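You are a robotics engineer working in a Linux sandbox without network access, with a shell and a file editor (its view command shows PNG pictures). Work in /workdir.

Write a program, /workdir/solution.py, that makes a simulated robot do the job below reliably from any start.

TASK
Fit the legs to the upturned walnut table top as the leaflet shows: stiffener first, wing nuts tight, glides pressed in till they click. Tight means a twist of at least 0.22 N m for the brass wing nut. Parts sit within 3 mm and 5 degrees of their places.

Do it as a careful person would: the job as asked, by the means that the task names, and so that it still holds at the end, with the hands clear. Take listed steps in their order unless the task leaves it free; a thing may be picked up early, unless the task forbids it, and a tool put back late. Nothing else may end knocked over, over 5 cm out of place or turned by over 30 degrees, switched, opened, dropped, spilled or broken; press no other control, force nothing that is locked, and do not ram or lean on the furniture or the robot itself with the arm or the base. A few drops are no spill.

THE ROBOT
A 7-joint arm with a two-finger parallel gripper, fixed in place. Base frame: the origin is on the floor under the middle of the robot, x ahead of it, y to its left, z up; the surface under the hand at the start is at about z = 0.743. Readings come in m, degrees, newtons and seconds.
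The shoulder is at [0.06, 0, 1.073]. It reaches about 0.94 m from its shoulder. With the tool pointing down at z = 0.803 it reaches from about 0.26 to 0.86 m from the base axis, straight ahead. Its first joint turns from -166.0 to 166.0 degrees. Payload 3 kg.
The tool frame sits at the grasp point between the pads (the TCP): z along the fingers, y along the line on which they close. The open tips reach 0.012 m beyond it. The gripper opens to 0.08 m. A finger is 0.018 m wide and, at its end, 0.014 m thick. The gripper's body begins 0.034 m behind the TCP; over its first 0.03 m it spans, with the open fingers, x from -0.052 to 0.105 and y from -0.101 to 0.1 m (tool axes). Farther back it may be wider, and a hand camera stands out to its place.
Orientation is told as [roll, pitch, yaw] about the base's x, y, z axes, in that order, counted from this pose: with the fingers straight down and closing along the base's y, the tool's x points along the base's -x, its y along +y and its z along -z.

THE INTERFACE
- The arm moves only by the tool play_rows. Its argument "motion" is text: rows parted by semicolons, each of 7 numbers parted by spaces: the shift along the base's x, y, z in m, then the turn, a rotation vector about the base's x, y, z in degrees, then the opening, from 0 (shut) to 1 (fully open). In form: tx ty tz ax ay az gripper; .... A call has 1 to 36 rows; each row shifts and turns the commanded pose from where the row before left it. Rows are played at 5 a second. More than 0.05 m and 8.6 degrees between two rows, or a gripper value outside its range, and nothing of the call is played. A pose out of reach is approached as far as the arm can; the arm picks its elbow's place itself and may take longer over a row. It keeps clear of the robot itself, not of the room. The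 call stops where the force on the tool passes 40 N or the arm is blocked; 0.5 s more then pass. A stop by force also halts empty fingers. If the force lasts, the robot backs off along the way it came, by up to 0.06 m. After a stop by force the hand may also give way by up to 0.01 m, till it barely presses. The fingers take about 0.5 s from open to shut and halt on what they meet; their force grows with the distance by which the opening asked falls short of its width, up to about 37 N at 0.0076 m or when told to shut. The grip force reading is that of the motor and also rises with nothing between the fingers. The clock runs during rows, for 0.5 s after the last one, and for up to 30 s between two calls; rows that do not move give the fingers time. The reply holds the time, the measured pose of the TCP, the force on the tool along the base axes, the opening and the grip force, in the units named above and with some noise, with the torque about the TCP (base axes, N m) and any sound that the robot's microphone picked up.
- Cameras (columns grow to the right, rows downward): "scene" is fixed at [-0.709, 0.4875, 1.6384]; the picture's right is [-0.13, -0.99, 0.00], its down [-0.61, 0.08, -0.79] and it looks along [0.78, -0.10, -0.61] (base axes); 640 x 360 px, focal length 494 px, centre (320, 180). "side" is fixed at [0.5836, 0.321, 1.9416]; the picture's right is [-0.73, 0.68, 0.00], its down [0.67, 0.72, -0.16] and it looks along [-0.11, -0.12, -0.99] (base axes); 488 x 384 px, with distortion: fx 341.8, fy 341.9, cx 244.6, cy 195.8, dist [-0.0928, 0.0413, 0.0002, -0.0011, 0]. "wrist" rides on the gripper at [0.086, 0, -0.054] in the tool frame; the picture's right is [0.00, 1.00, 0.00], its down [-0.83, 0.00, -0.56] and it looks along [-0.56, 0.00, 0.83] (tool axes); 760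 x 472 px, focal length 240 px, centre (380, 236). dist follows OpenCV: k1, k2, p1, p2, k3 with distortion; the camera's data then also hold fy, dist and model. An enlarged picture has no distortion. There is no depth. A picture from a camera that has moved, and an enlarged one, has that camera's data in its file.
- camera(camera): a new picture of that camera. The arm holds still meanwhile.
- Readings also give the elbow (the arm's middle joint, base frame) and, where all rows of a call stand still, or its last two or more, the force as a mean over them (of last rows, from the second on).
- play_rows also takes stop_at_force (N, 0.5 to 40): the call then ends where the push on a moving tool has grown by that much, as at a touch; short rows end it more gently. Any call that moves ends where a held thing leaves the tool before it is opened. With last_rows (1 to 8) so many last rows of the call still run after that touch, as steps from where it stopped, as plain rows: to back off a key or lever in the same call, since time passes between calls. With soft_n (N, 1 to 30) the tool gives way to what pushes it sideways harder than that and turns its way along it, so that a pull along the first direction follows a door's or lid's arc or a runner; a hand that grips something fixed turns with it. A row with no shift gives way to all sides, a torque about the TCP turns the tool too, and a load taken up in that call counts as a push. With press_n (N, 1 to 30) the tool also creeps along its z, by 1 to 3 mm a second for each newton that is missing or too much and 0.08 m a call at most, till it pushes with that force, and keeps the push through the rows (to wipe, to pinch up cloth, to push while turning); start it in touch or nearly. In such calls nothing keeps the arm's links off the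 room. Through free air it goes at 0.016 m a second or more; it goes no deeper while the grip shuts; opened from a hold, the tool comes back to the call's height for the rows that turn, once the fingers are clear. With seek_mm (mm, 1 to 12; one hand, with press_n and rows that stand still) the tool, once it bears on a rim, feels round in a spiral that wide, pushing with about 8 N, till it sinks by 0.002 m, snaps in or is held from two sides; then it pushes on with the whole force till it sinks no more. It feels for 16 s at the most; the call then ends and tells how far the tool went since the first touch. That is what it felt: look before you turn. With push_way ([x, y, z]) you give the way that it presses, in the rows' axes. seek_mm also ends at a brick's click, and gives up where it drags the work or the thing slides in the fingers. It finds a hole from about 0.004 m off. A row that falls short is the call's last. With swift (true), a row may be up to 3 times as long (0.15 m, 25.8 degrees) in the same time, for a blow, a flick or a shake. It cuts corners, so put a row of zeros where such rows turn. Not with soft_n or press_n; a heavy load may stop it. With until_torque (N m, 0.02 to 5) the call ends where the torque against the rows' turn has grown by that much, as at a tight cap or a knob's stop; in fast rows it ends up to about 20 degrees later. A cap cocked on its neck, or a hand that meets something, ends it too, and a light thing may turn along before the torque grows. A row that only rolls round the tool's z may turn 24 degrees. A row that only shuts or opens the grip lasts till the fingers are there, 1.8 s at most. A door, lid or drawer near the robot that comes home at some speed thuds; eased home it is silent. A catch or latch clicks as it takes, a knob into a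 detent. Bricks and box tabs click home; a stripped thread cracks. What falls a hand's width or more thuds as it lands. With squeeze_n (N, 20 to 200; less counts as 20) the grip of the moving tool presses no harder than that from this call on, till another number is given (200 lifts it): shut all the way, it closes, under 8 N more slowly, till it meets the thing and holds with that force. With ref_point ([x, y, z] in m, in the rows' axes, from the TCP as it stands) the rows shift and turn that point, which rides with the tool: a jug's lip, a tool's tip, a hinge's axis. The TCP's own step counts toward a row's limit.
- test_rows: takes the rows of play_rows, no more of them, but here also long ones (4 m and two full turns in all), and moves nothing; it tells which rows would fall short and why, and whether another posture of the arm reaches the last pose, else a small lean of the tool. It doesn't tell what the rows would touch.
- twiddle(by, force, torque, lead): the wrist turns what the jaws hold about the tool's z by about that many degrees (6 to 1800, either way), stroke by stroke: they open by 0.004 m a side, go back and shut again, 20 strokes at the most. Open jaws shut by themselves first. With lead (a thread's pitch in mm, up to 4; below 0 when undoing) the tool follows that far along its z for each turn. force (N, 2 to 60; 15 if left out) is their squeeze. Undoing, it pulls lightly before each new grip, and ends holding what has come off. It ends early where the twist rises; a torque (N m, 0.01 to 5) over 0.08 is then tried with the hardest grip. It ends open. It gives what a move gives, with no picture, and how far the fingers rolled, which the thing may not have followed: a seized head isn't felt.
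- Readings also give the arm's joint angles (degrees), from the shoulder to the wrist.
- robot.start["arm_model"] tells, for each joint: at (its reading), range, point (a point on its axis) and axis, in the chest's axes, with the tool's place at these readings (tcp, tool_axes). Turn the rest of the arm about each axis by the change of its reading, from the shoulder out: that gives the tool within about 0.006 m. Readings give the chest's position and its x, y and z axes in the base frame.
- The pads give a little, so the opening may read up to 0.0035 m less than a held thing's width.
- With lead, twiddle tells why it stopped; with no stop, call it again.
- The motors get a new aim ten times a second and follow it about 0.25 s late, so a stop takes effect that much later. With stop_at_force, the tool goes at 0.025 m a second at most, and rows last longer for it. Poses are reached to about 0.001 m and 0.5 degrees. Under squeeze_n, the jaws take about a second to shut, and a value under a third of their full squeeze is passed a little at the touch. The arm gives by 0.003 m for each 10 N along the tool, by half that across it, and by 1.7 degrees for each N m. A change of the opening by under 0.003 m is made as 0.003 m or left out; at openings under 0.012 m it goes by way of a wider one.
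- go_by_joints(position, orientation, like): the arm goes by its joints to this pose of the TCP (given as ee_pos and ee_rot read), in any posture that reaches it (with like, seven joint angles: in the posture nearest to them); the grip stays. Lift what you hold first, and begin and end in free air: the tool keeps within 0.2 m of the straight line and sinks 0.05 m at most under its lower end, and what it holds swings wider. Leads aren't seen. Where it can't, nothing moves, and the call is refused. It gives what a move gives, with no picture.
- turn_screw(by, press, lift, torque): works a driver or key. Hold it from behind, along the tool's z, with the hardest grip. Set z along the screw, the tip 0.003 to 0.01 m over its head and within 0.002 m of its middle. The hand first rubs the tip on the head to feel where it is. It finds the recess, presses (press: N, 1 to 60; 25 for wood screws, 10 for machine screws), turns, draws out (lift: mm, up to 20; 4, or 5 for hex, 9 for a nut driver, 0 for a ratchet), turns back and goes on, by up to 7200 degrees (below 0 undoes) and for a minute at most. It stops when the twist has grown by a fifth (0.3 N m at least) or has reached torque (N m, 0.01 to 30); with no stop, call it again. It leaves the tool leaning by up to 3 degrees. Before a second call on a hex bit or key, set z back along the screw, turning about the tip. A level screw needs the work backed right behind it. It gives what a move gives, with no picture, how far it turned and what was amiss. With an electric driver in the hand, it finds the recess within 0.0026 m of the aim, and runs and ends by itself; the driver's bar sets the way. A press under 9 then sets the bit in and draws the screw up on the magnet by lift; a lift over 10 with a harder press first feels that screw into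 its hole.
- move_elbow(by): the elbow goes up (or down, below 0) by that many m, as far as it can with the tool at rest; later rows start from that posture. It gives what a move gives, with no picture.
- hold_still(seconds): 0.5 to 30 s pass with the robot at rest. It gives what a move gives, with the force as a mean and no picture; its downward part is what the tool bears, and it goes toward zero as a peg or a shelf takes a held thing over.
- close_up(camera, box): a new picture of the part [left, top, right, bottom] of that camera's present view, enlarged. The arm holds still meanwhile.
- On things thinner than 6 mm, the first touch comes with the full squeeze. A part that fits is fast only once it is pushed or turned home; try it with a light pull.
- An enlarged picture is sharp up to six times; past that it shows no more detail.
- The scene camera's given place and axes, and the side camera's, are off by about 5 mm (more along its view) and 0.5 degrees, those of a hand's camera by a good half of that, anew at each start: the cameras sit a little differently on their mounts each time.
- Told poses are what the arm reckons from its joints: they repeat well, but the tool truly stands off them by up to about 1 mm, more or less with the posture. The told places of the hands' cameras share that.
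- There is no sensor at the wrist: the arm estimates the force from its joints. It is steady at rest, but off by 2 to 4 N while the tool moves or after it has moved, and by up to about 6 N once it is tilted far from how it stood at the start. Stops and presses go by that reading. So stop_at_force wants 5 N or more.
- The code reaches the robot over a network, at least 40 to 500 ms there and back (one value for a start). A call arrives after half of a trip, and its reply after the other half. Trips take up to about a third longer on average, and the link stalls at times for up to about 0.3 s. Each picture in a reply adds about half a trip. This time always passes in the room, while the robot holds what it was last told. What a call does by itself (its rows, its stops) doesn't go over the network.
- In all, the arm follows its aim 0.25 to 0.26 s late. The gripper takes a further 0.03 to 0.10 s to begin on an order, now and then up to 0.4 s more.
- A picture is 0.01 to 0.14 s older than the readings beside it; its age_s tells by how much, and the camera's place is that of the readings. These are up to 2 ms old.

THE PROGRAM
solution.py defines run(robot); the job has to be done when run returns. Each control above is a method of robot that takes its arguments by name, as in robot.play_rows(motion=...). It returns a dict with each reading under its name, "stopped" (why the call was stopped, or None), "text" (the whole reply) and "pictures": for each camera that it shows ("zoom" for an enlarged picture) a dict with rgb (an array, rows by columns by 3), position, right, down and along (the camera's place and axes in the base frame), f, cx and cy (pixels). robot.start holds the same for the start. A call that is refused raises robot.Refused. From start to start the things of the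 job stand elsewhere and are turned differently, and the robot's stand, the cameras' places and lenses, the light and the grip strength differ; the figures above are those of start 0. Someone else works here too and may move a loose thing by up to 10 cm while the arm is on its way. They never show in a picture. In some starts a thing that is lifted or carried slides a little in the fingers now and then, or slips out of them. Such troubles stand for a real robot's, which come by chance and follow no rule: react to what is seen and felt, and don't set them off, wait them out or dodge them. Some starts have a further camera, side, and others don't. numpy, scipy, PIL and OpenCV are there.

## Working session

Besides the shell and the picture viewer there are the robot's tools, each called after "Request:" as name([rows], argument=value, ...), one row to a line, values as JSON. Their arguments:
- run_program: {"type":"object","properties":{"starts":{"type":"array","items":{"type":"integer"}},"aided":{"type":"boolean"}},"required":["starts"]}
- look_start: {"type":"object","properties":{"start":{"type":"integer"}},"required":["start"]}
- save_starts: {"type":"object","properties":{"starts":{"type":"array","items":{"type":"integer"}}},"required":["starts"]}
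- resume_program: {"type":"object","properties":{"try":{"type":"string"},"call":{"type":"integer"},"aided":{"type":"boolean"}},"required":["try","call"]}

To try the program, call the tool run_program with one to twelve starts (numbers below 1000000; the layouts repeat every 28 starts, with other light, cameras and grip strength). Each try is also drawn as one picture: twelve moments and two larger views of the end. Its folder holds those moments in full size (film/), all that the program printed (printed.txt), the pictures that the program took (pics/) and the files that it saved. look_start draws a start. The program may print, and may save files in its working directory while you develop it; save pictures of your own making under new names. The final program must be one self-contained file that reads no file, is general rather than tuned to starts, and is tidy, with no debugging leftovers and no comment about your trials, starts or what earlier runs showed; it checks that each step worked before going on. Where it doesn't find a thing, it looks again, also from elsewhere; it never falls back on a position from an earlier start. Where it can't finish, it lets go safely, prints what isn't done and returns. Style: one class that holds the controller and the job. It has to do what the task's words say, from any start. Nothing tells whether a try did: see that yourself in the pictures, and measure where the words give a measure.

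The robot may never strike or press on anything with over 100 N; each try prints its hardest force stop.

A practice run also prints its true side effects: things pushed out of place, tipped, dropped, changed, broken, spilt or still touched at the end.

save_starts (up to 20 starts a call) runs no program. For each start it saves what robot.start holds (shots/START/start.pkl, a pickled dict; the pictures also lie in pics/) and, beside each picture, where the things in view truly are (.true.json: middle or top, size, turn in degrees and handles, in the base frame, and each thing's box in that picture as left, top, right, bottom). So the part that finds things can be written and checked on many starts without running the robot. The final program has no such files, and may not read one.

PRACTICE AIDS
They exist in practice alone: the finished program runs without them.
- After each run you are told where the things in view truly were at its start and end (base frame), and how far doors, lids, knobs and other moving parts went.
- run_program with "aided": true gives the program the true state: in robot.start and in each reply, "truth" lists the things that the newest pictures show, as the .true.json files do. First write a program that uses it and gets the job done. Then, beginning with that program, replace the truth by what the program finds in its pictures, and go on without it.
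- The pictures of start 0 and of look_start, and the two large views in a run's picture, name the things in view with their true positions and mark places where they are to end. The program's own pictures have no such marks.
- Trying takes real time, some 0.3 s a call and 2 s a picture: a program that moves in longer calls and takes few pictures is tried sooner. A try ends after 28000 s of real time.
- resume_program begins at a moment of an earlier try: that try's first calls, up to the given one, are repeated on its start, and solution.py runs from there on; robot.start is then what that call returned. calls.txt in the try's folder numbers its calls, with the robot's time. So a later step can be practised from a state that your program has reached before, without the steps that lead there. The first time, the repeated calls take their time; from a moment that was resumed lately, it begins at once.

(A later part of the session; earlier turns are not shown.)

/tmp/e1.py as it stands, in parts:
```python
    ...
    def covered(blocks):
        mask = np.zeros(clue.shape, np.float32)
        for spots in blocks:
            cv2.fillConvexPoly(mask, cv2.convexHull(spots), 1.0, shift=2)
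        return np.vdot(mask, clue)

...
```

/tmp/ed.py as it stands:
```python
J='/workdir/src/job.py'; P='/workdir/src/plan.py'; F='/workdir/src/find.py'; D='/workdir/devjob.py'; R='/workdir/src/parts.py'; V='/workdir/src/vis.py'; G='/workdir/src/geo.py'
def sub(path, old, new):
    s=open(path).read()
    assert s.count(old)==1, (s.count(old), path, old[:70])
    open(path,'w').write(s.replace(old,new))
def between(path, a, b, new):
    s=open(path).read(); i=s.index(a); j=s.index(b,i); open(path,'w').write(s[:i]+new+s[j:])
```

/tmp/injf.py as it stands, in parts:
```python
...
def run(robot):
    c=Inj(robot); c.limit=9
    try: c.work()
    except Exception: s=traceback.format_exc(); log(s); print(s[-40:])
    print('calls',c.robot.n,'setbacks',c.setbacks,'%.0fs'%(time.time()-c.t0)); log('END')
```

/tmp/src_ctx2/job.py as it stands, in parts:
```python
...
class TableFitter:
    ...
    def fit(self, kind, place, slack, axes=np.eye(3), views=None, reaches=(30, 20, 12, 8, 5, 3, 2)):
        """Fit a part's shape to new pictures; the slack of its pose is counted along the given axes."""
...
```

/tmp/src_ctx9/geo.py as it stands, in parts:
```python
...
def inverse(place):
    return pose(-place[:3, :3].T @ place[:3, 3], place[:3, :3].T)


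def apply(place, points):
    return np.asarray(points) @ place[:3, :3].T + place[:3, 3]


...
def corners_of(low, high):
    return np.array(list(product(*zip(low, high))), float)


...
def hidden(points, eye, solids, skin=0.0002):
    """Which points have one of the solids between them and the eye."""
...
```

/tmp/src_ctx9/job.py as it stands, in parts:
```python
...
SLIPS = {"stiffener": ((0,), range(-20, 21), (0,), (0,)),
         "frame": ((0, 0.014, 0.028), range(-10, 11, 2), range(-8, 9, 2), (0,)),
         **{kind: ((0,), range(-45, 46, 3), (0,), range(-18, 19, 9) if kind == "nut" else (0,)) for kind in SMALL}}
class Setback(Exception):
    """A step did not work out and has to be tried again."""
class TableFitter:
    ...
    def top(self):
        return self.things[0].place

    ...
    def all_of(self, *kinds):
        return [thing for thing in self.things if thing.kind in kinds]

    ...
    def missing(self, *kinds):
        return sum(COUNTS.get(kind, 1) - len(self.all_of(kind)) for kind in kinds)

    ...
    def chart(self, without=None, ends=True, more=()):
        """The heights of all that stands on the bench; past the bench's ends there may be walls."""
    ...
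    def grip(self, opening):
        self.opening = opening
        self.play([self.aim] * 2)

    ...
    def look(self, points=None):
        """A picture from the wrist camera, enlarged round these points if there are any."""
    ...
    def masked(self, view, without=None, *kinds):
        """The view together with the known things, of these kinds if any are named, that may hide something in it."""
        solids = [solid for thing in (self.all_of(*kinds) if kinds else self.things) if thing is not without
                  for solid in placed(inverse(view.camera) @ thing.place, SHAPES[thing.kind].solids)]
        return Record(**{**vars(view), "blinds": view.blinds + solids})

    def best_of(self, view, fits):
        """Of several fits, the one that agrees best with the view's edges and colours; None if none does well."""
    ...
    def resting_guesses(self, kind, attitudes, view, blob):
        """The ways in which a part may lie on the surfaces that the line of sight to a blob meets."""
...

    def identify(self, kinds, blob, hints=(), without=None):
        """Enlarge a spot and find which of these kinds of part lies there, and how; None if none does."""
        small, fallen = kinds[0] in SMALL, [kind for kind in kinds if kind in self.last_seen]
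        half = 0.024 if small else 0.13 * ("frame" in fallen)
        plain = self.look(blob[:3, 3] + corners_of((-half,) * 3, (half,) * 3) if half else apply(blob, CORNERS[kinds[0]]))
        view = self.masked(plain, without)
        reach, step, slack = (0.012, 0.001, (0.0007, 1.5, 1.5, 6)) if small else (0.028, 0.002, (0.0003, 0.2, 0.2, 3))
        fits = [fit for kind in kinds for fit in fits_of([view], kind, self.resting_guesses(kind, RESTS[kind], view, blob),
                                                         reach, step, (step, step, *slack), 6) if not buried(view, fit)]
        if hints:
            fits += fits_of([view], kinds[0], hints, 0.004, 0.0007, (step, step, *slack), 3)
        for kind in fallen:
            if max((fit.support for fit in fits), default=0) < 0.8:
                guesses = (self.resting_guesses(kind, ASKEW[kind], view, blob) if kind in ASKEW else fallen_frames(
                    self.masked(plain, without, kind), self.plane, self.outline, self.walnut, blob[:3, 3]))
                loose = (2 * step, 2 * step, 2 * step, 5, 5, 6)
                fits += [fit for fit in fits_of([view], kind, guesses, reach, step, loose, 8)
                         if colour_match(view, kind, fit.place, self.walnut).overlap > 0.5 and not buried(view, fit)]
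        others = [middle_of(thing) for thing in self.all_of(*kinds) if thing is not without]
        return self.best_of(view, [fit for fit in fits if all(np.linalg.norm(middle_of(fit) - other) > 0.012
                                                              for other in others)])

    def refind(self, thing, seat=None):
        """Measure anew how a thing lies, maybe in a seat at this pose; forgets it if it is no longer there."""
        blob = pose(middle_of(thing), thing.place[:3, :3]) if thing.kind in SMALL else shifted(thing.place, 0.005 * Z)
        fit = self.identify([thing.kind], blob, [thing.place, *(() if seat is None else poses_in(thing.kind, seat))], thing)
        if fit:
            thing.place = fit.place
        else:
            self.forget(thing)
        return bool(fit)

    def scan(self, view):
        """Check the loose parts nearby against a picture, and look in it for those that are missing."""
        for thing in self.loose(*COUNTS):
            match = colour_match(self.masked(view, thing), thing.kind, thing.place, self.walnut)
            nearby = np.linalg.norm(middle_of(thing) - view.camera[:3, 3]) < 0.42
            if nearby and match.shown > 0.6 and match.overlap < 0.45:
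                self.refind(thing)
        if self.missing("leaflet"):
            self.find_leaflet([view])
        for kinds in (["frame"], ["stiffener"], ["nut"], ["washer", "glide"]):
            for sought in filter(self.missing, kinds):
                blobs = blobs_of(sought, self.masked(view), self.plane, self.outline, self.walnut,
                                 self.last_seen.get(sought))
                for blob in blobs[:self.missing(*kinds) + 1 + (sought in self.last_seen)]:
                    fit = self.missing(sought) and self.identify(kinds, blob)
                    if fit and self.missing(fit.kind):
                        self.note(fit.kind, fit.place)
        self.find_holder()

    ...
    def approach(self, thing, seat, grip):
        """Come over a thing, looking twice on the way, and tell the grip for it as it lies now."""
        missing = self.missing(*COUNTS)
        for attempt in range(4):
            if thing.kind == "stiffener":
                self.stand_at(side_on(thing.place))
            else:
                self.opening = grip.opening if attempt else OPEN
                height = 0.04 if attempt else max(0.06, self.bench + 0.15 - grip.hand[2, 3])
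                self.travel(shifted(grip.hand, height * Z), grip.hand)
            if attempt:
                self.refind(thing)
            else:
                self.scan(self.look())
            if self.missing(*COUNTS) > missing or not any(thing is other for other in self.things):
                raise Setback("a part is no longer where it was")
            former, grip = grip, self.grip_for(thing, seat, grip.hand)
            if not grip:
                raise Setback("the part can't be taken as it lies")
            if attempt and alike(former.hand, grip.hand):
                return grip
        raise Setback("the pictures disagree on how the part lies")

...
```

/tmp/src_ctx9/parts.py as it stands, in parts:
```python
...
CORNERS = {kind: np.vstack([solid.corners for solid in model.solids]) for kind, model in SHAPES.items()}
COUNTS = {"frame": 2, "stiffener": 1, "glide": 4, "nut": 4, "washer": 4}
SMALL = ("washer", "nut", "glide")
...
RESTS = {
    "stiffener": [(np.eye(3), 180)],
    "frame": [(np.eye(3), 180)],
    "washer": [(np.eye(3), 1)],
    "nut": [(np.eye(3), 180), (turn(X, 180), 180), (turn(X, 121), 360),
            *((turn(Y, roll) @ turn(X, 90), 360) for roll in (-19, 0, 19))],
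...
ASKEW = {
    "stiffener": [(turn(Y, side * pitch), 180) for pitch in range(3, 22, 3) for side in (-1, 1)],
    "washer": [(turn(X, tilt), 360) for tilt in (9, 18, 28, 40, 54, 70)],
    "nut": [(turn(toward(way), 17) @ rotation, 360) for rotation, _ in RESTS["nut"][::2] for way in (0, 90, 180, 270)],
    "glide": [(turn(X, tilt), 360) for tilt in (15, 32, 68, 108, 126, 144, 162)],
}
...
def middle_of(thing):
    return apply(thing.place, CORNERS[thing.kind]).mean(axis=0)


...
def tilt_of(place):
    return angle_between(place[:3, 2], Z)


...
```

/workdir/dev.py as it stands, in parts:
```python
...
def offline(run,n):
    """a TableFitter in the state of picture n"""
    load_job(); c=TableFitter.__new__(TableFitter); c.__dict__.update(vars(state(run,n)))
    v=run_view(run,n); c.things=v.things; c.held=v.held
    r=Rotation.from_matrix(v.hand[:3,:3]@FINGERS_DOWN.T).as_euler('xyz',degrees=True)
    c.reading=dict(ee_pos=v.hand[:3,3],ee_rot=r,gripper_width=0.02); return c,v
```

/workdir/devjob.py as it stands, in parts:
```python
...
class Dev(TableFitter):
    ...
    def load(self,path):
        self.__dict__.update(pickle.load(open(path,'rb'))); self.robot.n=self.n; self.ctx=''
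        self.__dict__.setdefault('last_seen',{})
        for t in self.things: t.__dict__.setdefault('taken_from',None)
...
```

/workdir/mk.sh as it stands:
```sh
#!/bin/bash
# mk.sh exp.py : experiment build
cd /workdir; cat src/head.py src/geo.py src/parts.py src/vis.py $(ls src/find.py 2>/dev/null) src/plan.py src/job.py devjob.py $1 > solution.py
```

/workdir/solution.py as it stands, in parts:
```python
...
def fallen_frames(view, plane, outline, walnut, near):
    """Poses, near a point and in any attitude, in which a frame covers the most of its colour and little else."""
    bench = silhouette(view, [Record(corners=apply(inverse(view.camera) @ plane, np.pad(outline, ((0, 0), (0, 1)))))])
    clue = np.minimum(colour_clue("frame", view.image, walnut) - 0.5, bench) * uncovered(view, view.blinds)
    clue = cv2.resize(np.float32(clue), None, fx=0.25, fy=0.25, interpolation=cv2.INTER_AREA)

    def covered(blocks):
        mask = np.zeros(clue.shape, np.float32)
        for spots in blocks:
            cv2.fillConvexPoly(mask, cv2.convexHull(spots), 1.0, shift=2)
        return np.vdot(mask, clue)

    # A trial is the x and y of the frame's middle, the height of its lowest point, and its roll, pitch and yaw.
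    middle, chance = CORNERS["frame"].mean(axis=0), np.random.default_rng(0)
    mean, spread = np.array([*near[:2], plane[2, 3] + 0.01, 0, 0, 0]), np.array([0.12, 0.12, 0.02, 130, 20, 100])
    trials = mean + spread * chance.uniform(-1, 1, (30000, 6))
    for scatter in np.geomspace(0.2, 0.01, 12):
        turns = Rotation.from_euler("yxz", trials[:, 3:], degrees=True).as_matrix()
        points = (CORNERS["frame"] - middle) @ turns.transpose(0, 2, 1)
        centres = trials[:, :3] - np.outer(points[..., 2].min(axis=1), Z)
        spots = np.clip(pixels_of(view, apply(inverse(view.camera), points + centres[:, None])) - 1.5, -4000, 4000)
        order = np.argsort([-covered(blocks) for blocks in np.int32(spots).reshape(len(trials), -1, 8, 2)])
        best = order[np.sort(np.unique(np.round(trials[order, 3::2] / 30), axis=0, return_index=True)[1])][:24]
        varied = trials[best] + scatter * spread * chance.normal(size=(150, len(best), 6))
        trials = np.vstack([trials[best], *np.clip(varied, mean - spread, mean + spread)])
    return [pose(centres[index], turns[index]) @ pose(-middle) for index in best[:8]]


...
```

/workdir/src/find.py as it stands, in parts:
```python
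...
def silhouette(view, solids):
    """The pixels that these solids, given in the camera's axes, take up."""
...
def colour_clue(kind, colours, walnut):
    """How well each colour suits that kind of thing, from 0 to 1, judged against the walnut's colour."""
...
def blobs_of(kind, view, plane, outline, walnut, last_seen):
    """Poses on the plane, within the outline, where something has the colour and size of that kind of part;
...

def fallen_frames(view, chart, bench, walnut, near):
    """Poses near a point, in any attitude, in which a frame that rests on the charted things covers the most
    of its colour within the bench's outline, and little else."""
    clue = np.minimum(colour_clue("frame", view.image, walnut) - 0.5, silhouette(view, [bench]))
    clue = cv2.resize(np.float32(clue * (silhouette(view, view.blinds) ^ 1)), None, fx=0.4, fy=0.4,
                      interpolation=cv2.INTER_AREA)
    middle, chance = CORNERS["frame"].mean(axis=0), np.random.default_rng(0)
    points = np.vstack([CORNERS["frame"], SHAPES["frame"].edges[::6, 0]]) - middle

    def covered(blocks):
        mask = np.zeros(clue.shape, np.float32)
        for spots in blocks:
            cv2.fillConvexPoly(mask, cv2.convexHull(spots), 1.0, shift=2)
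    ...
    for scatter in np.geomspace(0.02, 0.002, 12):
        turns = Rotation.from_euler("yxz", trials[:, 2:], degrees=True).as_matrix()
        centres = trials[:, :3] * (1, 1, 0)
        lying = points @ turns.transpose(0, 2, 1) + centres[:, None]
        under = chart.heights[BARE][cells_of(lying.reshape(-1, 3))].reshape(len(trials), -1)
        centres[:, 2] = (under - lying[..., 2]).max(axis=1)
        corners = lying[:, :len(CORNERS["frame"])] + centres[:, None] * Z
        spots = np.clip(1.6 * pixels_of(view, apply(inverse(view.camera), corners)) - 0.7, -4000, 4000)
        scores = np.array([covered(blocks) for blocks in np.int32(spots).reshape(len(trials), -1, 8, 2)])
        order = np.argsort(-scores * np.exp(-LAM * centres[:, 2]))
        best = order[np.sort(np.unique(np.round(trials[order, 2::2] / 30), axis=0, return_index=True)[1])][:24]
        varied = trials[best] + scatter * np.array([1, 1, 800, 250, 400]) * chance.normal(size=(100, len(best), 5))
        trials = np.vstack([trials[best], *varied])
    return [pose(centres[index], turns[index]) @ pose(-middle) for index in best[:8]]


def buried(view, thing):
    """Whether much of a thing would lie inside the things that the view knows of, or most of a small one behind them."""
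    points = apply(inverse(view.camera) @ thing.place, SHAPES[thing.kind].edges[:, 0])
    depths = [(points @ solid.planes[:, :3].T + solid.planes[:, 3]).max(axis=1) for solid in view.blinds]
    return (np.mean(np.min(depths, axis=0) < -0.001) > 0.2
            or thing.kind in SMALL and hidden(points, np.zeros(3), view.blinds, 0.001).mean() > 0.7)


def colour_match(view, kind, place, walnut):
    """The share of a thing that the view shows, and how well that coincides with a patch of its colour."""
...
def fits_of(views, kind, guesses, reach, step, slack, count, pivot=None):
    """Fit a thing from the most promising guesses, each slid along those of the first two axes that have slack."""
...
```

```bash
cd /workdir && cat > /tmp/e2.py <<'E'
exec(open('/tmp/ed.py').read())
sub(F,'''def fallen_frames(view, chart, bench, walnut, near):
    """Poses near a point, in any attitude, in which a frame that rests on the charted things covers the most
    of its colour within the bench's outline, and little else."""
    clue = np.minimum(colour_clue("frame", view.image, walnut) - 0.5, silhouette(view, [bench]))
''','''def fallen_frames(view, chart, plane, outline, walnut, near):
    """Poses near a point, in any attitude, in which a frame that rests on the charted things covers the most
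    of its colour within the bench's outline, and little else."""
    bench = Record(corners=apply(inverse(view.camera) @ plane, np.pad(outline, ((0, 0), (0, 1)))))
    clue = np.minimum(colour_clue("frame", view.image, walnut) - 0.5, silhouette(view, [bench]))
''')
sub(F,'''        scores = np.array([covered(blocks) for blocks in np.int32(spots).reshape(len(trials), -1, 8, 2)])
        order = np.argsort(-scores * np.exp(-LAM * centres[:, 2]))
''','''        order = np.argsort([-covered(blocks) for blocks in np.int32(spots).reshape(len(trials), -1, 8, 2)])
''')
sub(F,'''    """Whether much of a thing would lie inside the things that the view knows of, or most of a small one behind them."""''','''    """Whether much of a thing would lie inside the things that the view knows of, or most of it behind them."""''')
sub(F,'''            or thing.kind in SMALL and hidden(''','''            or hidden(''')
between(J,'    def identify','    def refind','''    def askew_fits(self, kind, plain, blob, hints, without):
        """Fits of a part that may have fallen over, or onto the edge of something."""
        view, small = self.masked(plain, without), kind in SMALL
        if kind in ASKEW:
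            guesses = self.resting_guesses(kind, ASKEW[kind], view, blob)
        else:
            guesses = hints[:1] or fallen_frames(self.masked(plain, without, kind, "leaflet"), self.chart(ends=False),
                                                 self.plane, self.outline, self.walnut, blob[:3, 3])
        reach, step = (0.012, 0.001) if small else (0.028 if kind in ASKEW else 0.006, 0.002)
        fits = fits_of([view], kind, guesses, reach, step, (2 * step, 2 * step, 2 * step, 5, 5, 6), 8)
        matches = [colour_match(view, kind, fit.place, self.walnut) for fit in fits]
        return [fit for fit, match in zip(fits, matches)
                if match.overlap > 0.5 and (small or match.shown > 0.5) and not buried(view, fit)]

    def identify(self, kinds, blob, hints=(), without=None):
        """Enlarge a spot and find which of these kinds of part lies there, and how; None if none does."""
        small, fallen = kinds[0] in SMALL, [kind for kind in kinds if kind in self.last_seen]
        spot = blob[:3, 3] + corners_of((-0.024,) * 3, (0.024,) * 3) if small else apply(blob, CORNERS[kinds[0]])
        plain = self.look(None if "frame" in fallen and not hints else spot)
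        view = self.masked(plain, without)
        reach, step, slack = (0.012, 0.001, (0.0007, 1.5, 1.5, 6)) if small else (0.028, 0.002, (0.0003, 0.2, 0.2, 3))
        fits = [fit for kind in kinds for fit in
                fits_of([view], kind, self.resting_guesses(kind, RESTS[kind], view, blob), reach, step,
                        (step, step, *slack), 6) if not buried(view, fit)]
        if hints:
            fits += fits_of([view], kinds[0], hints, 0.004, 0.0007, (step, step, *slack), 3)
        for kind in fallen:
            if max((fit.support for fit in fits), default=0) < 0.8:
                fits += self.askew_fits(kind, plain, blob, hints, without)
        others = [middle_of(thing) for thing in self.all_of(*kinds) if thing is not without]
        return self.best_of(view, [fit for fit in fits if all(np.linalg.norm(middle_of(fit) - other) > 0.012
                                                              for other in others)])

''')
sub(J,'''"frame": ((0, 0.014, 0.028), range(-10, 11, 2), range(-8, 9, 2), (0,)),''','''"frame": ((0, 0.014, 0.028), range(-45, 46, 3), range(-8, 9, 2), (0,)),''')
sub(J,'match.shown > 0.6 and match.overlap < 0.45','match.shown > 0.6 and match.overlap < (0.35 if thing.kind == "glide" else 0.45)')
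sub(J,'''            if self.missing(*COUNTS) > missing or not any(thing is other for other in self.things):
                raise Setback("a part is no longer where it was")
''','''            if not any(thing is other for other in self.things):
                self.shunned.append(grip.hand)
                raise Setback("the part is no longer where it was")
            if self.missing(*COUNTS) > missing:
                raise Setback("another part is no longer where it was")
''')
E
python /tmp/e2.py
cat > /tmp/ff2.py <<'E'
exec(open('/workdir/dev.py').read())
import sys
part=int(sys.argv[1])
SET=pickle.load(open('/tmp/ffset.pkl','rb'))
def err(a,b):
    A=apply(a,CORNERS['frame']); B=apply(b,CORNERS['frame'])
    return np.linalg.norm(A[:,None]-B,axis=2).min(1).max()*1e3
k=0
for run,ns,truth,a in SET:
    near=middle_of(Record(kind='frame',place=truth)) if truth is not None else {'055_start7':np.array([.467,.316,0]),'055_start5':np.array([.292,.544,0])}[run]
    for n in ns[:9]:
        k+=1
        if k%2!=part: continue
        c,v=offline(run,n)
        c.things=[t for t in c.things if t.kind!='frame' or (tilt_of(t.place)<3 and np.linalg.norm(middle_of(t)[:2]-near[:2])>0.06 and abs(t.place[2,3]-c.top[2,3]+0.031*(abs(apply(inverse(c.top),t.place[:3,3])[0])>0.2))<0.004)]
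        if not c.missing('frame'): continue
        c.cargo=None; c.look=lambda p=None:v; c.last_seen={'frame':near+np.array([0.06,-0.05,0])}
        t0=time.time(); out=[]
        for blob in blobs_of('frame',c.masked(v),c.plane,c.outline,c.walnut,c.last_seen['frame'])[:3]:
            f=c.identify(['frame'],blob)
            out.append(f and 'tilt %.0f sup %.2f off %.0f'%(tilt_of(f.place),f.support,err(f.place,truth) if truth is not None else 1e3*np.linalg.norm(middle_of(f)[:2]-near[:2])))
            if f: break
        print(run,n,'sh %.2f'%(colour_match(c.masked(v),'frame',truth,c.walnut).shown if truth is not None else -1),out,'%.0fs'%(time.time()-t0),flush=True)
E
(python /tmp/ff2.py 0 > /tmp/o0 2>&1 & python /tmp/ff2.py 1 > /tmp/o1 2>&1; wait); sort /tmp/o0 /tmp/o1 | sed 's/055_start//'
```

```text
0 199 sh 1.00 ['tilt 96 sup 0.82 off 1'] 4s
0 206 sh 1.00 ['tilt 97 sup 0.71 off 3'] 4s
0 209 sh 0.82 ['tilt 95 sup 0.65 off 12'] 4s
12 191 sh 0.54 ['tilt 98 sup 0.87 off 4'] 4s
12 197 sh 1.00 ['tilt 98 sup 0.85 off 3'] 4s
12 206 sh 0.49 [None, None, None] 9s
12 233 sh 0.73 ['tilt 97 sup 0.84 off 4'] 3s
12 239 sh 0.76 ['tilt 97 sup 0.86 off 4'] 3s
12 249 sh 1.00 ['tilt 98 sup 0.86 off 3'] 4s
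12 255 sh 1.00 ['tilt 98 sup 0.86 off 3'] 4s
12 259 sh 0.72 ['tilt 99 sup 0.63 off 14'] 3s
12 265 sh 0.76 ['tilt 97 sup 0.85 off 4'] 3s
2 151 sh 0.49 [None, None, None] 10s
2 155 sh 1.00 ['tilt 105 sup 0.77 off 2'] 4s
2 161 sh 1.00 ['tilt 106 sup 0.84 off 2'] 4s
2 169 sh 1.00 ['tilt 106 sup 0.83 off 2'] 4s
2 172 sh 1.00 ['tilt 105 sup 0.77 off 2'] 4s
2 175 sh 1.00 ['tilt 105 sup 0.76 off 2'] 4s
2 181 sh 0.46 [None, None, None] 8s
2 185 sh 1.00 ['tilt 106 sup 0.79 off 2'] 4s
2 190 sh 0.00 [None, None, None] 4s
5 106 sh -1.00 ['tilt 87 sup 0.88 off 8'] 3s
5 112 sh -1.00 ['tilt 87 sup 0.73 off 9'] 3s
5 115 sh -1.00 [None, None, None] 4s
5 150 sh -1.00 [] 1s
5 154 sh -1.00 [] 1s
5 157 sh -1.00 ['tilt 87 sup 0.73 off 9'] 3s
5 163 sh -1.00 ['tilt 87 sup 0.70 off 9'] 3s
5 169 sh -1.00 [None, None, None] 7s
5 178 sh -1.00 ['tilt 82 sup 0.63 off 9'] 3s
7 103 sh 1.00 ['tilt 75 sup 0.63 off 13'] 3s
7 113 sh 1.00 ['tilt 81 sup 0.77 off 3'] 3s
7 119 sh 1.00 ['tilt 81 sup 0.79 off 4'] 4s
7 126 sh 1.00 ['tilt 82 sup 0.83 off 2'] 3s
7 133 sh 0.00 [None, None, None] 4s
7 161 sh 1.00 ['tilt 0 sup 0.73 off 160'] 1s
7 211 sh -1.00 ['tilt 96 sup 0.87 off 8'] 4s
7 215 sh -1.00 ['tilt 96 sup 0.79 off 9'] 4s
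7 218 sh -1.00 ['tilt 97 sup 0.80 off 8'] 4s
7 224 sh -1.00 ['tilt 78 sup 0.63 off 12'] 3s
7 230 sh -1.00 ['tilt 96 sup 0.79 off 9'] 4s
7 236 sh -1.00 ['tilt 96 sup 0.78 off 9'] 4s
7 242 sh -1.00 ['tilt 96 sup 0.78 off 9'] 4s
7 246 sh -1.00 ['tilt 96 sup 0.79 off 9'] 4s
7 249 sh -1.00 ['tilt 96 sup 0.80 off 9'] 4s
9 323 sh 0.10 [None, None, None] 9s
9 331 sh 1.00 ['tilt 112 sup 0.77 off 9'] 4s
9 334 sh 1.00 ['tilt 112 sup 0.79 off 10'] 4s
9 337 sh 0.51 ['tilt 109 sup 1.00 off 61'] 3s
9 344 sh 1.00 ['tilt 109 sup 0.60 off 15'] 4s
9 348 sh 0.00 [None, None, None] 5s
9 354 sh 0.59 ['tilt 107 sup 1.00 off 44'] 3s
9 359 sh 0.99 ['tilt 112 sup 0.92 off 9'] 3s
9 364 sh 1.00 ['tilt 109 sup 0.65 off 11'] 3s
9 410 sh 0.94 ['tilt 112 sup 0.82 off 1'] 4s
9 419 sh 1.00 ['tilt 112 sup 0.76 off 2'] 4s
9 422 sh 1.00 ['tilt 112 sup 0.75 off 1'] 4s
9 426 sh 0.48 [None, None, None] 8s
9 433 sh 1.00 ['tilt 112 sup 0.73 off 0'] 4s
9 436 sh 0.00 [None, None, None] 5s
9 442 sh 0.66 ['tilt 107 sup 0.98 off 18'] 3s
9 445 sh 1.00 ['tilt 112 sup 0.95 off 2'] 3s
9 448 sh 1.00 ['tilt 97 sup 0.58 off 36'] 4s
```

```bash
cd /workdir && cat > /tmp/e3.py <<'E'
exec(open('/tmp/ed.py').read())
sub(J,'''                if match.overlap > 0.5 and (small or match.shown > 0.5) and not buried(view, fit)]''','''                if match.overlap > 0.5 and (small or match.shown > 0.5 and fit.support > 0.66) and not buried(view, fit)]''')
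E
python /tmp/e3.py; sed -i 's/^WHICH=.*/WHICH=(0,1,2)/; s/c.limit=9/c.limit=11/' /tmp/injf.py; ./mk.sh /tmp/injf.py
```

```text
(no output)
```

Request:
run_program(starts=[5,7,3,8,11,13])

```text
start 5: the program ran to its end; ended at 814 s after 462 calls; force stops 0; side effects: none; picture: runs/056_start5/film.png
truly, at the start (base frame, m): steel stiffener middle [0.585, -0.062, 0.747], turned -48.0 degrees; steel leg frame middle [0.332, 0.562, 0.8], turned -48.0 degrees; steel leg frame middle [0.684, 0.103, 0.8], turned -44.0 degrees; wide washer middle [0.16, 0.511, 0.767], turned -44.0 degrees; wide washer middle [0.201, 0.555, 0.767], turned -44.0 degrees; wide washer middle [0.243, 0.598, 0.767], turned -44.0 degrees; wide washer middle [0.284, 0.642, 0.767], turned -44.0 degrees; brass wing nut middle [0.725, 0.036, 0.75], turned -129.0 degrees; white glide middle [0.184, 0.414, 0.75], turned 150.0 degrees; brass wing nut middle [0.885, 0.105, 0.75], turned 118.0 degrees; white glide middle [0.111, 0.658, 0.75], turned 148.0 degrees; brass wing nut middle [0.749, -0.121, 0.75], turned 72.0 degrees; white glide middle [0.065, 0.495, 0.75], turned -138.0 degrees; brass wing nut middle [0.814, 0.064, 0.75], turned -176.0 degrees; white glide middle [0.283, 0.753, 0.75], turned 38.0 degrees; walnut table top middle [0.474, 0.304, 0.766], turned -45.0 degrees
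truly, at the end (base frame, m): steel stiffener middle [0.474, 0.304, 0.764], turned 135.0 degrees; steel leg frame middle [0.576, 0.2, 0.831], turned -45.0 degrees; steel leg frame middle [0.37, 0.407, 0.831], turned -45.0 degrees; wide washer middle [0.159, 0.512, 0.767], turned -43.0 degrees; wide washer middle [0.201, 0.556, 0.767], turned -43.0 degrees; wide washer middle [0.242, 0.599, 0.767], turned -43.0 degrees; wide washer middle [0.283, 0.642, 0.767], turned -43.0 degrees; brass wing nut middle [0.725, 0.036, 0.75], turned -129.0 degrees; white glide middle [0.184, 0.414, 0.75], turned 150.0 degrees; brass wing nut middle [0.885, 0.105, 0.75], turned 118.0 degrees; white glide middle [0.111, 0.658, 0.75], turned 148.0 degrees; brass wing nut middle [0.749, -0.121, 0.75], turned 72.0 degrees; white glide middle [0.065, 0.495, 0.75], turned -138.0 degrees; brass wing nut middle [0.814, 0.064, 0.75], turned -176.0 degrees; white glide middle [0.283, 0.753, 0.75], turned 38.0 degrees; leaflet middle [0.767, 0.492, 0.873], turned -49.0 degrees
Setback: injected
Setback: the held part can't be made out
Setback: injected
Setback: the part hasn't stayed where it was set down
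Setback: the part hasn't stayed where it was set down
Setback: the part is no longer where it was
Setback: injected
Setback: the part hasn't stayed where it was set down
^^^^^^^^^^^^
SystemError: frames are on

calls 462 setbacks 8 817s

start 7: the program ran to its end; ended at 471 s after 257 calls; force stops 0; side effects: none; picture: runs/056_start7/film.png
truly, at the start (base frame, m): steel stiffener middle [0.723, 0.308, 0.747], turned -43.0 degrees; steel leg frame middle [0.185, 0.61, 0.8], turned -43.0 degrees; steel leg frame middle [0.572, 0.188, 0.8], turned -46.0 degrees; wide washer middle [0.071, 0.602, 0.767], turned -45.0 degrees; wide washer middle [0.114, 0.644, 0.767], turned -45.0 degrees; wide washer middle [0.157, 0.686, 0.767], turned -45.0 degrees; wide washer middle [0.199, 0.728, 0.767], turned -45.0 degrees; brass wing nut middle [0.641, 0.037, 0.75], turned -99.0 degrees; white glide middle [-0.017, 0.756, 0.75], turned -102.0 degrees; brass wing nut middle [0.367, 0.156, 0.75], turned 102.0 degrees; white glide middle [0.002, 0.563, 0.75], turned 12.0 degrees; brass wing nut middle [0.614, -0.048, 0.75], turned -164.0 degrees; white glide middle [0.053, 0.494, 0.75], turned -51.0 degrees; brass wing nut middle [0.657, 0.168, 0.75], turned -138.0 degrees; white glide middle [0.225, 0.838, 0.75], turned -16.0 degrees; fittings holder middle [0.116, 0.685, 0.753], turned -45.0 degrees
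truly, at the end (base frame, m): steel stiffener middle [0.369, 0.409, 0.764], turned -45.0 degrees; steel leg frame middle [0.265, 0.511, 0.831], turned -45.0 degrees; steel leg frame middle [0.47, 0.306, 0.831], turned -45.0 degrees; wide washer middle [0.071, 0.602, 0.767], turned -45.0 degrees; wide washer middle [0.114, 0.644, 0.767], turned -45.0 degrees; wide washer middle [0.157, 0.686, 0.767], turned -45.0 degrees; wide washer middle [0.199, 0.728, 0.767], turned -45.0 degrees; brass wing nut middle [0.641, 0.037, 0.75], turned -99.0 degrees; white glide middle [-0.017, 0.756, 0.75], turned -102.0 degrees; brass wing nut middle [0.367, 0.156, 0.75], turned 102.0 degrees; white glide middle [0.002, 0.563, 0.75], turned 12.0 degrees; brass wing nut middle [0.614, -0.048, 0.75], turned -164.0 degrees; white glide middle [0.053, 0.494, 0.75], turned -51.0 degrees; brass wing nut middle [0.657, 0.168, 0.75], turned -138.0 degrees; white glide middle [0.225, 0.838, 0.75], turned -16.0 degrees; leaflet middle [0.645, 0.582, 0.873], turned -48.0 degrees
Setback: injected
Setback: injected
Setback: injected
^^^^^^^^^^^^
SystemError: frames are on

calls 257 setbacks 3 480s

start 3: the program ran to its end; ended at 1210 s after 716 calls; force stops 0; side effects: none; picture: runs/056_start3/film.png
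truly, at the start (base frame, m): steel stiffener middle [0.636, 0.063, 0.747], turned 47.0 degrees; steel leg frame middle [0.204, 0.487, 0.8], turned -46.0 degrees; steel leg frame middle [0.592, 0.127, 0.8], turned -43.0 degrees; wide washer middle [0.088, 0.477, 0.767], turned -45.0 degrees; wide washer middle [0.131, 0.52, 0.767], turned -45.0 degrees; wide washer middle [0.173, 0.562, 0.767], turned -45.0 degrees; wide washer middle [0.216, 0.604, 0.767], turned -45.0 degrees; brass wing nut middle [0.733, 0.081, 0.75], turned -71.0 degrees; white glide middle [0.386, 0.643, 0.75], turned -109.0 degrees; brass wing nut middle [0.579, -0.072, 0.75], turned 100.0 degrees; white glide middle [0.179, 0.262, 0.75], turned -158.0 degrees; brass wing nut middle [0.779, 0.022, 0.75], turned 157.0 degrees; white glide middle [0.101, 0.695, 0.75], turned 118.0 degrees; brass wing nut middle [0.806, 0.273, 0.75], turned -134.0 degrees; white glide middle [0.359, 0.728, 0.75], turned 171.0 degrees; fittings holder middle [0.132, 0.561, 0.753], turned -45.0 degrees
truly, at the end (base frame, m): steel stiffener middle [0.477, 0.379, 0.778], turned -45.0 degrees; steel leg frame middle [0.204, 0.487, 0.8], turned -46.0 degrees; steel leg frame middle [0.374, 0.277, 0.831], turned 45.0 degrees; wide washer middle [0.088, 0.477, 0.767], turned -45.0 degrees; wide washer middle [0.131, 0.52, 0.767], turned -45.0 degrees; wide washer middle [0.173, 0.562, 0.767], turned -45.0 degrees; wide washer middle [0.216, 0.604, 0.767], turned -45.0 degrees; brass wing nut middle [0.733, 0.081, 0.75], turned -71.0 degrees; white glide middle [0.386, 0.643, 0.75], turned -109.0 degrees; brass wing nut middle [0.579, -0.072, 0.75], turned 100.0 degrees; white glide middle [0.179, 0.262, 0.75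], turned -158.0 degrees; brass wing nut middle [0.779, 0.022, 0.75], turned 157.0 degrees; white glide middle [0.101, 0.695, 0.75], turned 118.0 degrees; brass wing nut middle [0.806, 0.273, 0.75], turned -134.0 degrees; white glide middle [0.359, 0.728, 0.75], turned 171.0 degrees; walnut table top middle [0.403, 0.304, 0.766], turned -45.0 degrees
Setback: injected
Setback: the part hasn't stayed where it was set down
Not done: stiffener, frame, frame, washer, washer, washer, washer, nut, nut, nut, nut, glide, glide, glide, glide
calls 716 setbacks 2 1034s

start 8: the program ran to its end; ended at 555 s after 308 calls; force stops 0; side effects: none; picture: runs/056_start8/film.png
truly, at the start (base frame, m): steel stiffener middle [0.872, 0.094, 0.747], turned -140.0 degrees; steel leg frame middle [0.32, 0.609, 0.8], turned -44.0 degrees; steel leg frame middle [0.655, 0.184, 0.8], turned -42.0 degrees; wide washer middle [0.161, 0.56, 0.767], turned -45.0 degrees; wide washer middle [0.204, 0.602, 0.767], turned -45.0 degrees; wide washer middle [0.246, 0.645, 0.767], turned -45.0 degrees; wide washer middle [0.289, 0.687, 0.767], turned -45.0 degrees; brass wing nut middle [0.615, 0.048, 0.75], turned 71.0 degrees; white glide middle [0.063, 0.557, 0.75], turned 40.0 degrees; brass wing nut middle [0.69, 0.05, 0.75], turned -36.0 degrees; white glide middle [0.154, 0.785, 0.75], turned -119.0 degrees; brass wing nut middle [0.903, 0.229, 0.75], turned -75.0 degrees; white glide middle [0.211, 0.758, 0.75], turned 86.0 degrees; brass wing nut middle [0.745, -0.076, 0.75], turned 23.0 degrees; white glide middle [0.332, 0.748, 0.75], turned -102.0 degrees; walnut table top middle [0.474, 0.375, 0.766], turned -45.0 degrees
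truly, at the end (base frame, m): steel stiffener middle [0.474, 0.375, 0.764], turned -45.0 degrees; steel leg frame middle [0.576, 0.271, 0.831], turned -45.0 degrees; steel leg frame middle [0.371, 0.477, 0.831], turned -46.0 degrees; wide washer middle [0.161, 0.56, 0.767], turned -45.0 degrees; wide washer middle [0.203, 0.603, 0.767], turned -45.0 degrees; wide washer middle [0.246, 0.645, 0.767], turned -45.0 degrees; wide washer middle [0.288, 0.687, 0.767], turned -45.0 degrees; brass wing nut middle [0.615, 0.048, 0.75], turned 71.0 degrees; white glide middle [0.063, 0.557, 0.75], turned 40.0 degrees; brass wing nut middle [0.69, 0.05, 0.75], turned -36.0 degrees; white glide middle [0.154, 0.785, 0.75], turned -119.0 degrees; brass wing nut middle [0.903, 0.229, 0.75], turned -75.0 degrees; white glide middle [0.211, 0.758, 0.75], turned 86.0 degrees; brass wing nut middle [0.745, -0.076, 0.75], turned 23.0 degrees; white glide middle [0.332, 0.748, 0.75], turned -102.0 degrees; walnut table top middle [0.474, 0.375, 0.766], turned -45.0 degrees
Setback: the fingers haven't got hold of the part
Setback: injected
Setback: injected
Setback: injected
^^^^^^^^^^^^
SystemError: frames are on

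calls 308 setbacks 4 562s

start 11: the program ran to its end; ended at 413 s after 253 calls; force stops 0; side effects: none; picture: runs/056_start11/film.png
truly, at the start (base frame, m): steel stiffener middle [0.691, 0.235, 0.747], turned 45.0 degrees; steel leg frame middle [0.25, 0.686, 0.8], turned -43.0 degrees; steel leg frame middle [0.584, 0.246, 0.8], turned -40.0 degrees; wide washer middle [0.126, 0.666, 0.767], turned -45.0 degrees; wide washer middle [0.168, 0.708, 0.767], turned -45.0 degrees; wide washer middle [0.211, 0.751, 0.767], turned -45.0 degrees; wide washer middle [0.253, 0.793, 0.767], turned -45.0 degrees; brass wing nut middle [0.672, 0.033, 0.75], turned -172.0 degrees; white glide middle [0.297, 0.837, 0.75], turned -138.0 degrees; brass wing nut middle [0.81, 0.235, 0.75], turned 12.0 degrees; white glide middle [0.004, 0.785, 0.75], turned -133.0 degrees; brass wing nut middle [0.791, 0.179, 0.75], turned -70.0 degrees; white glide middle [0.038, 0.641, 0.75], turned 40.0 degrees; brass wing nut middle [0.634, 0.089, 0.75], turned 127.0 degrees; white glide middle [0.062, 0.577, 0.75], turned -178.0 degrees; walnut table top middle [0.439, 0.481, 0.766], turned -45.0 degrees
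truly, at the end (base frame, m): steel stiffener middle [0.439, 0.481, 0.764], turned 135.0 degrees; steel leg frame middle [0.337, 0.584, 0.831], turned -45.0 degrees; steel leg frame middle [0.541, 0.377, 0.831], turned -45.0 degrees; wide washer middle [0.126, 0.666, 0.767], turned -45.0 degrees; wide washer middle [0.168, 0.708, 0.767], turned -45.0 degrees; wide washer middle [0.211, 0.751, 0.767], turned -45.0 degrees; wide washer middle [0.253, 0.793, 0.767], turned -45.0 degrees; white glide middle [0.297, 0.837, 0.75], turned -138.0 degrees; white glide middle [0.004, 0.785, 0.75], turned -133.0 degrees; white glide middle [0.038, 0.641, 0.75], turned 40.0 degrees; white glide middle [0.062, 0.577, 0.75], turned -178.0 degrees; leaflet middle [0.714, 0.664, 0.873], turned -58.0 degrees; walnut table top middle [0.439, 0.481, 0.766], turned -45.0 degrees
Setback: injected
Setback: injected
Setback: injected
^^^^^^^^^^^^
SystemError: frames are on

calls 253 setbacks 3 421s

start 13: the program ran to its end; ended at 1218 s after 548 calls; force stops 0; side effects: tb nut1 on the floor; picture: runs/056_start13/film.png
truly, at the start (base frame, m): steel stiffener middle [0.645, 0.127, 0.747], turned 45.0 degrees; steel leg frame middle [0.2, 0.542, 0.8], turned -45.0 degrees; steel leg frame middle [0.696, 0.283, 0.8], turned 136.0 degrees; wide washer middle [0.066, 0.528, 0.767], turned -48.0 degrees; wide washer middle [0.11, 0.567, 0.767], turned -48.0 degrees; wide washer middle [0.155, 0.607, 0.767], turned -48.0 degrees; wide washer middle [0.2, 0.647, 0.767], turned -48.0 degrees; brass wing nut middle [0.641, -0.105, 0.75], turned -83.0 degrees; white glide middle [-0.003, 0.669, 0.75], turned -62.0 degrees; brass wing nut middle [0.488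, 0.082, 0.75], turned 21.0 degrees; white glide middle [0.026, 0.461, 0.75], turned 53.0 degrees; brass wing nut middle [0.714, -0.012, 0.75], turned 107.0 degrees; white glide middle [0.346, 0.768, 0.75], turned 82.0 degrees; brass wing nut middle [0.831, 0.172, 0.75], turned 110.0 degrees; white glide middle [-0.073, 0.605, 0.75], turned -15.0 degrees; walnut table top middle [0.368, 0.339, 0.766], turned -45.0 degrees
truly, at the end (base frame, m): steel stiffener middle [0.436, 0.4, 0.771], turned 140.0 degrees; steel leg frame middle [0.2, 0.542, 0.8], turned -45.0 degrees; steel leg frame middle [0.702, 0.281, 0.8], turned 140.0 degrees; wide washer middle [0.066, 0.528, 0.767], turned -48.0 degrees; wide washer middle [0.11, 0.567, 0.767], turned -48.0 degrees; wide washer middle [0.155, 0.607, 0.767], turned -48.0 degrees; wide washer middle [0.2, 0.647, 0.767], turned -48.0 degrees; brass wing nut middle [0.641, -0.105, 0.75], turned -83.0 degrees; white glide middle [-0.003, 0.669, 0.75], turned -62.0 degrees; brass wing nut middle [0.114, -0.358, 0.007], turned -25.0 degrees; white glide middle [0.026, 0.461, 0.75], turned 53.0 degrees; brass wing nut middle [0.714, -0.012, 0.75], turned 107.0 degrees; white glide middle [0.346, 0.768, 0.75], turned 82.0 degrees; brass wing nut middle [0.831, 0.172, 0.75], turned 110.0 degrees; white glide middle [-0.073, 0.605, 0.75], turned -15.0 degrees; walnut table top middle [0.43, 0.405, 0.766], turned -40.0 degrees
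Setback: injected
Setback: the part is no longer where it was
Setback: the part is no longer where it was
Setback: the fingers haven't got hold of the part
Setback: the fingers haven't got hold of the part
Setback: the part has slipped out of the fingers
Setback: another part is no longer where it was
Setback: the part has slipped out of the fingers
Setback: the part has slipped out of the fingers
Setback: the held part can't be made out
Setback: the fingers haven't got hold of the part
Setback: the fingers haven't got hold of the part
^^^^^^^^
SystemError: too many setbacks

calls 548 setbacks 12 1040s
```

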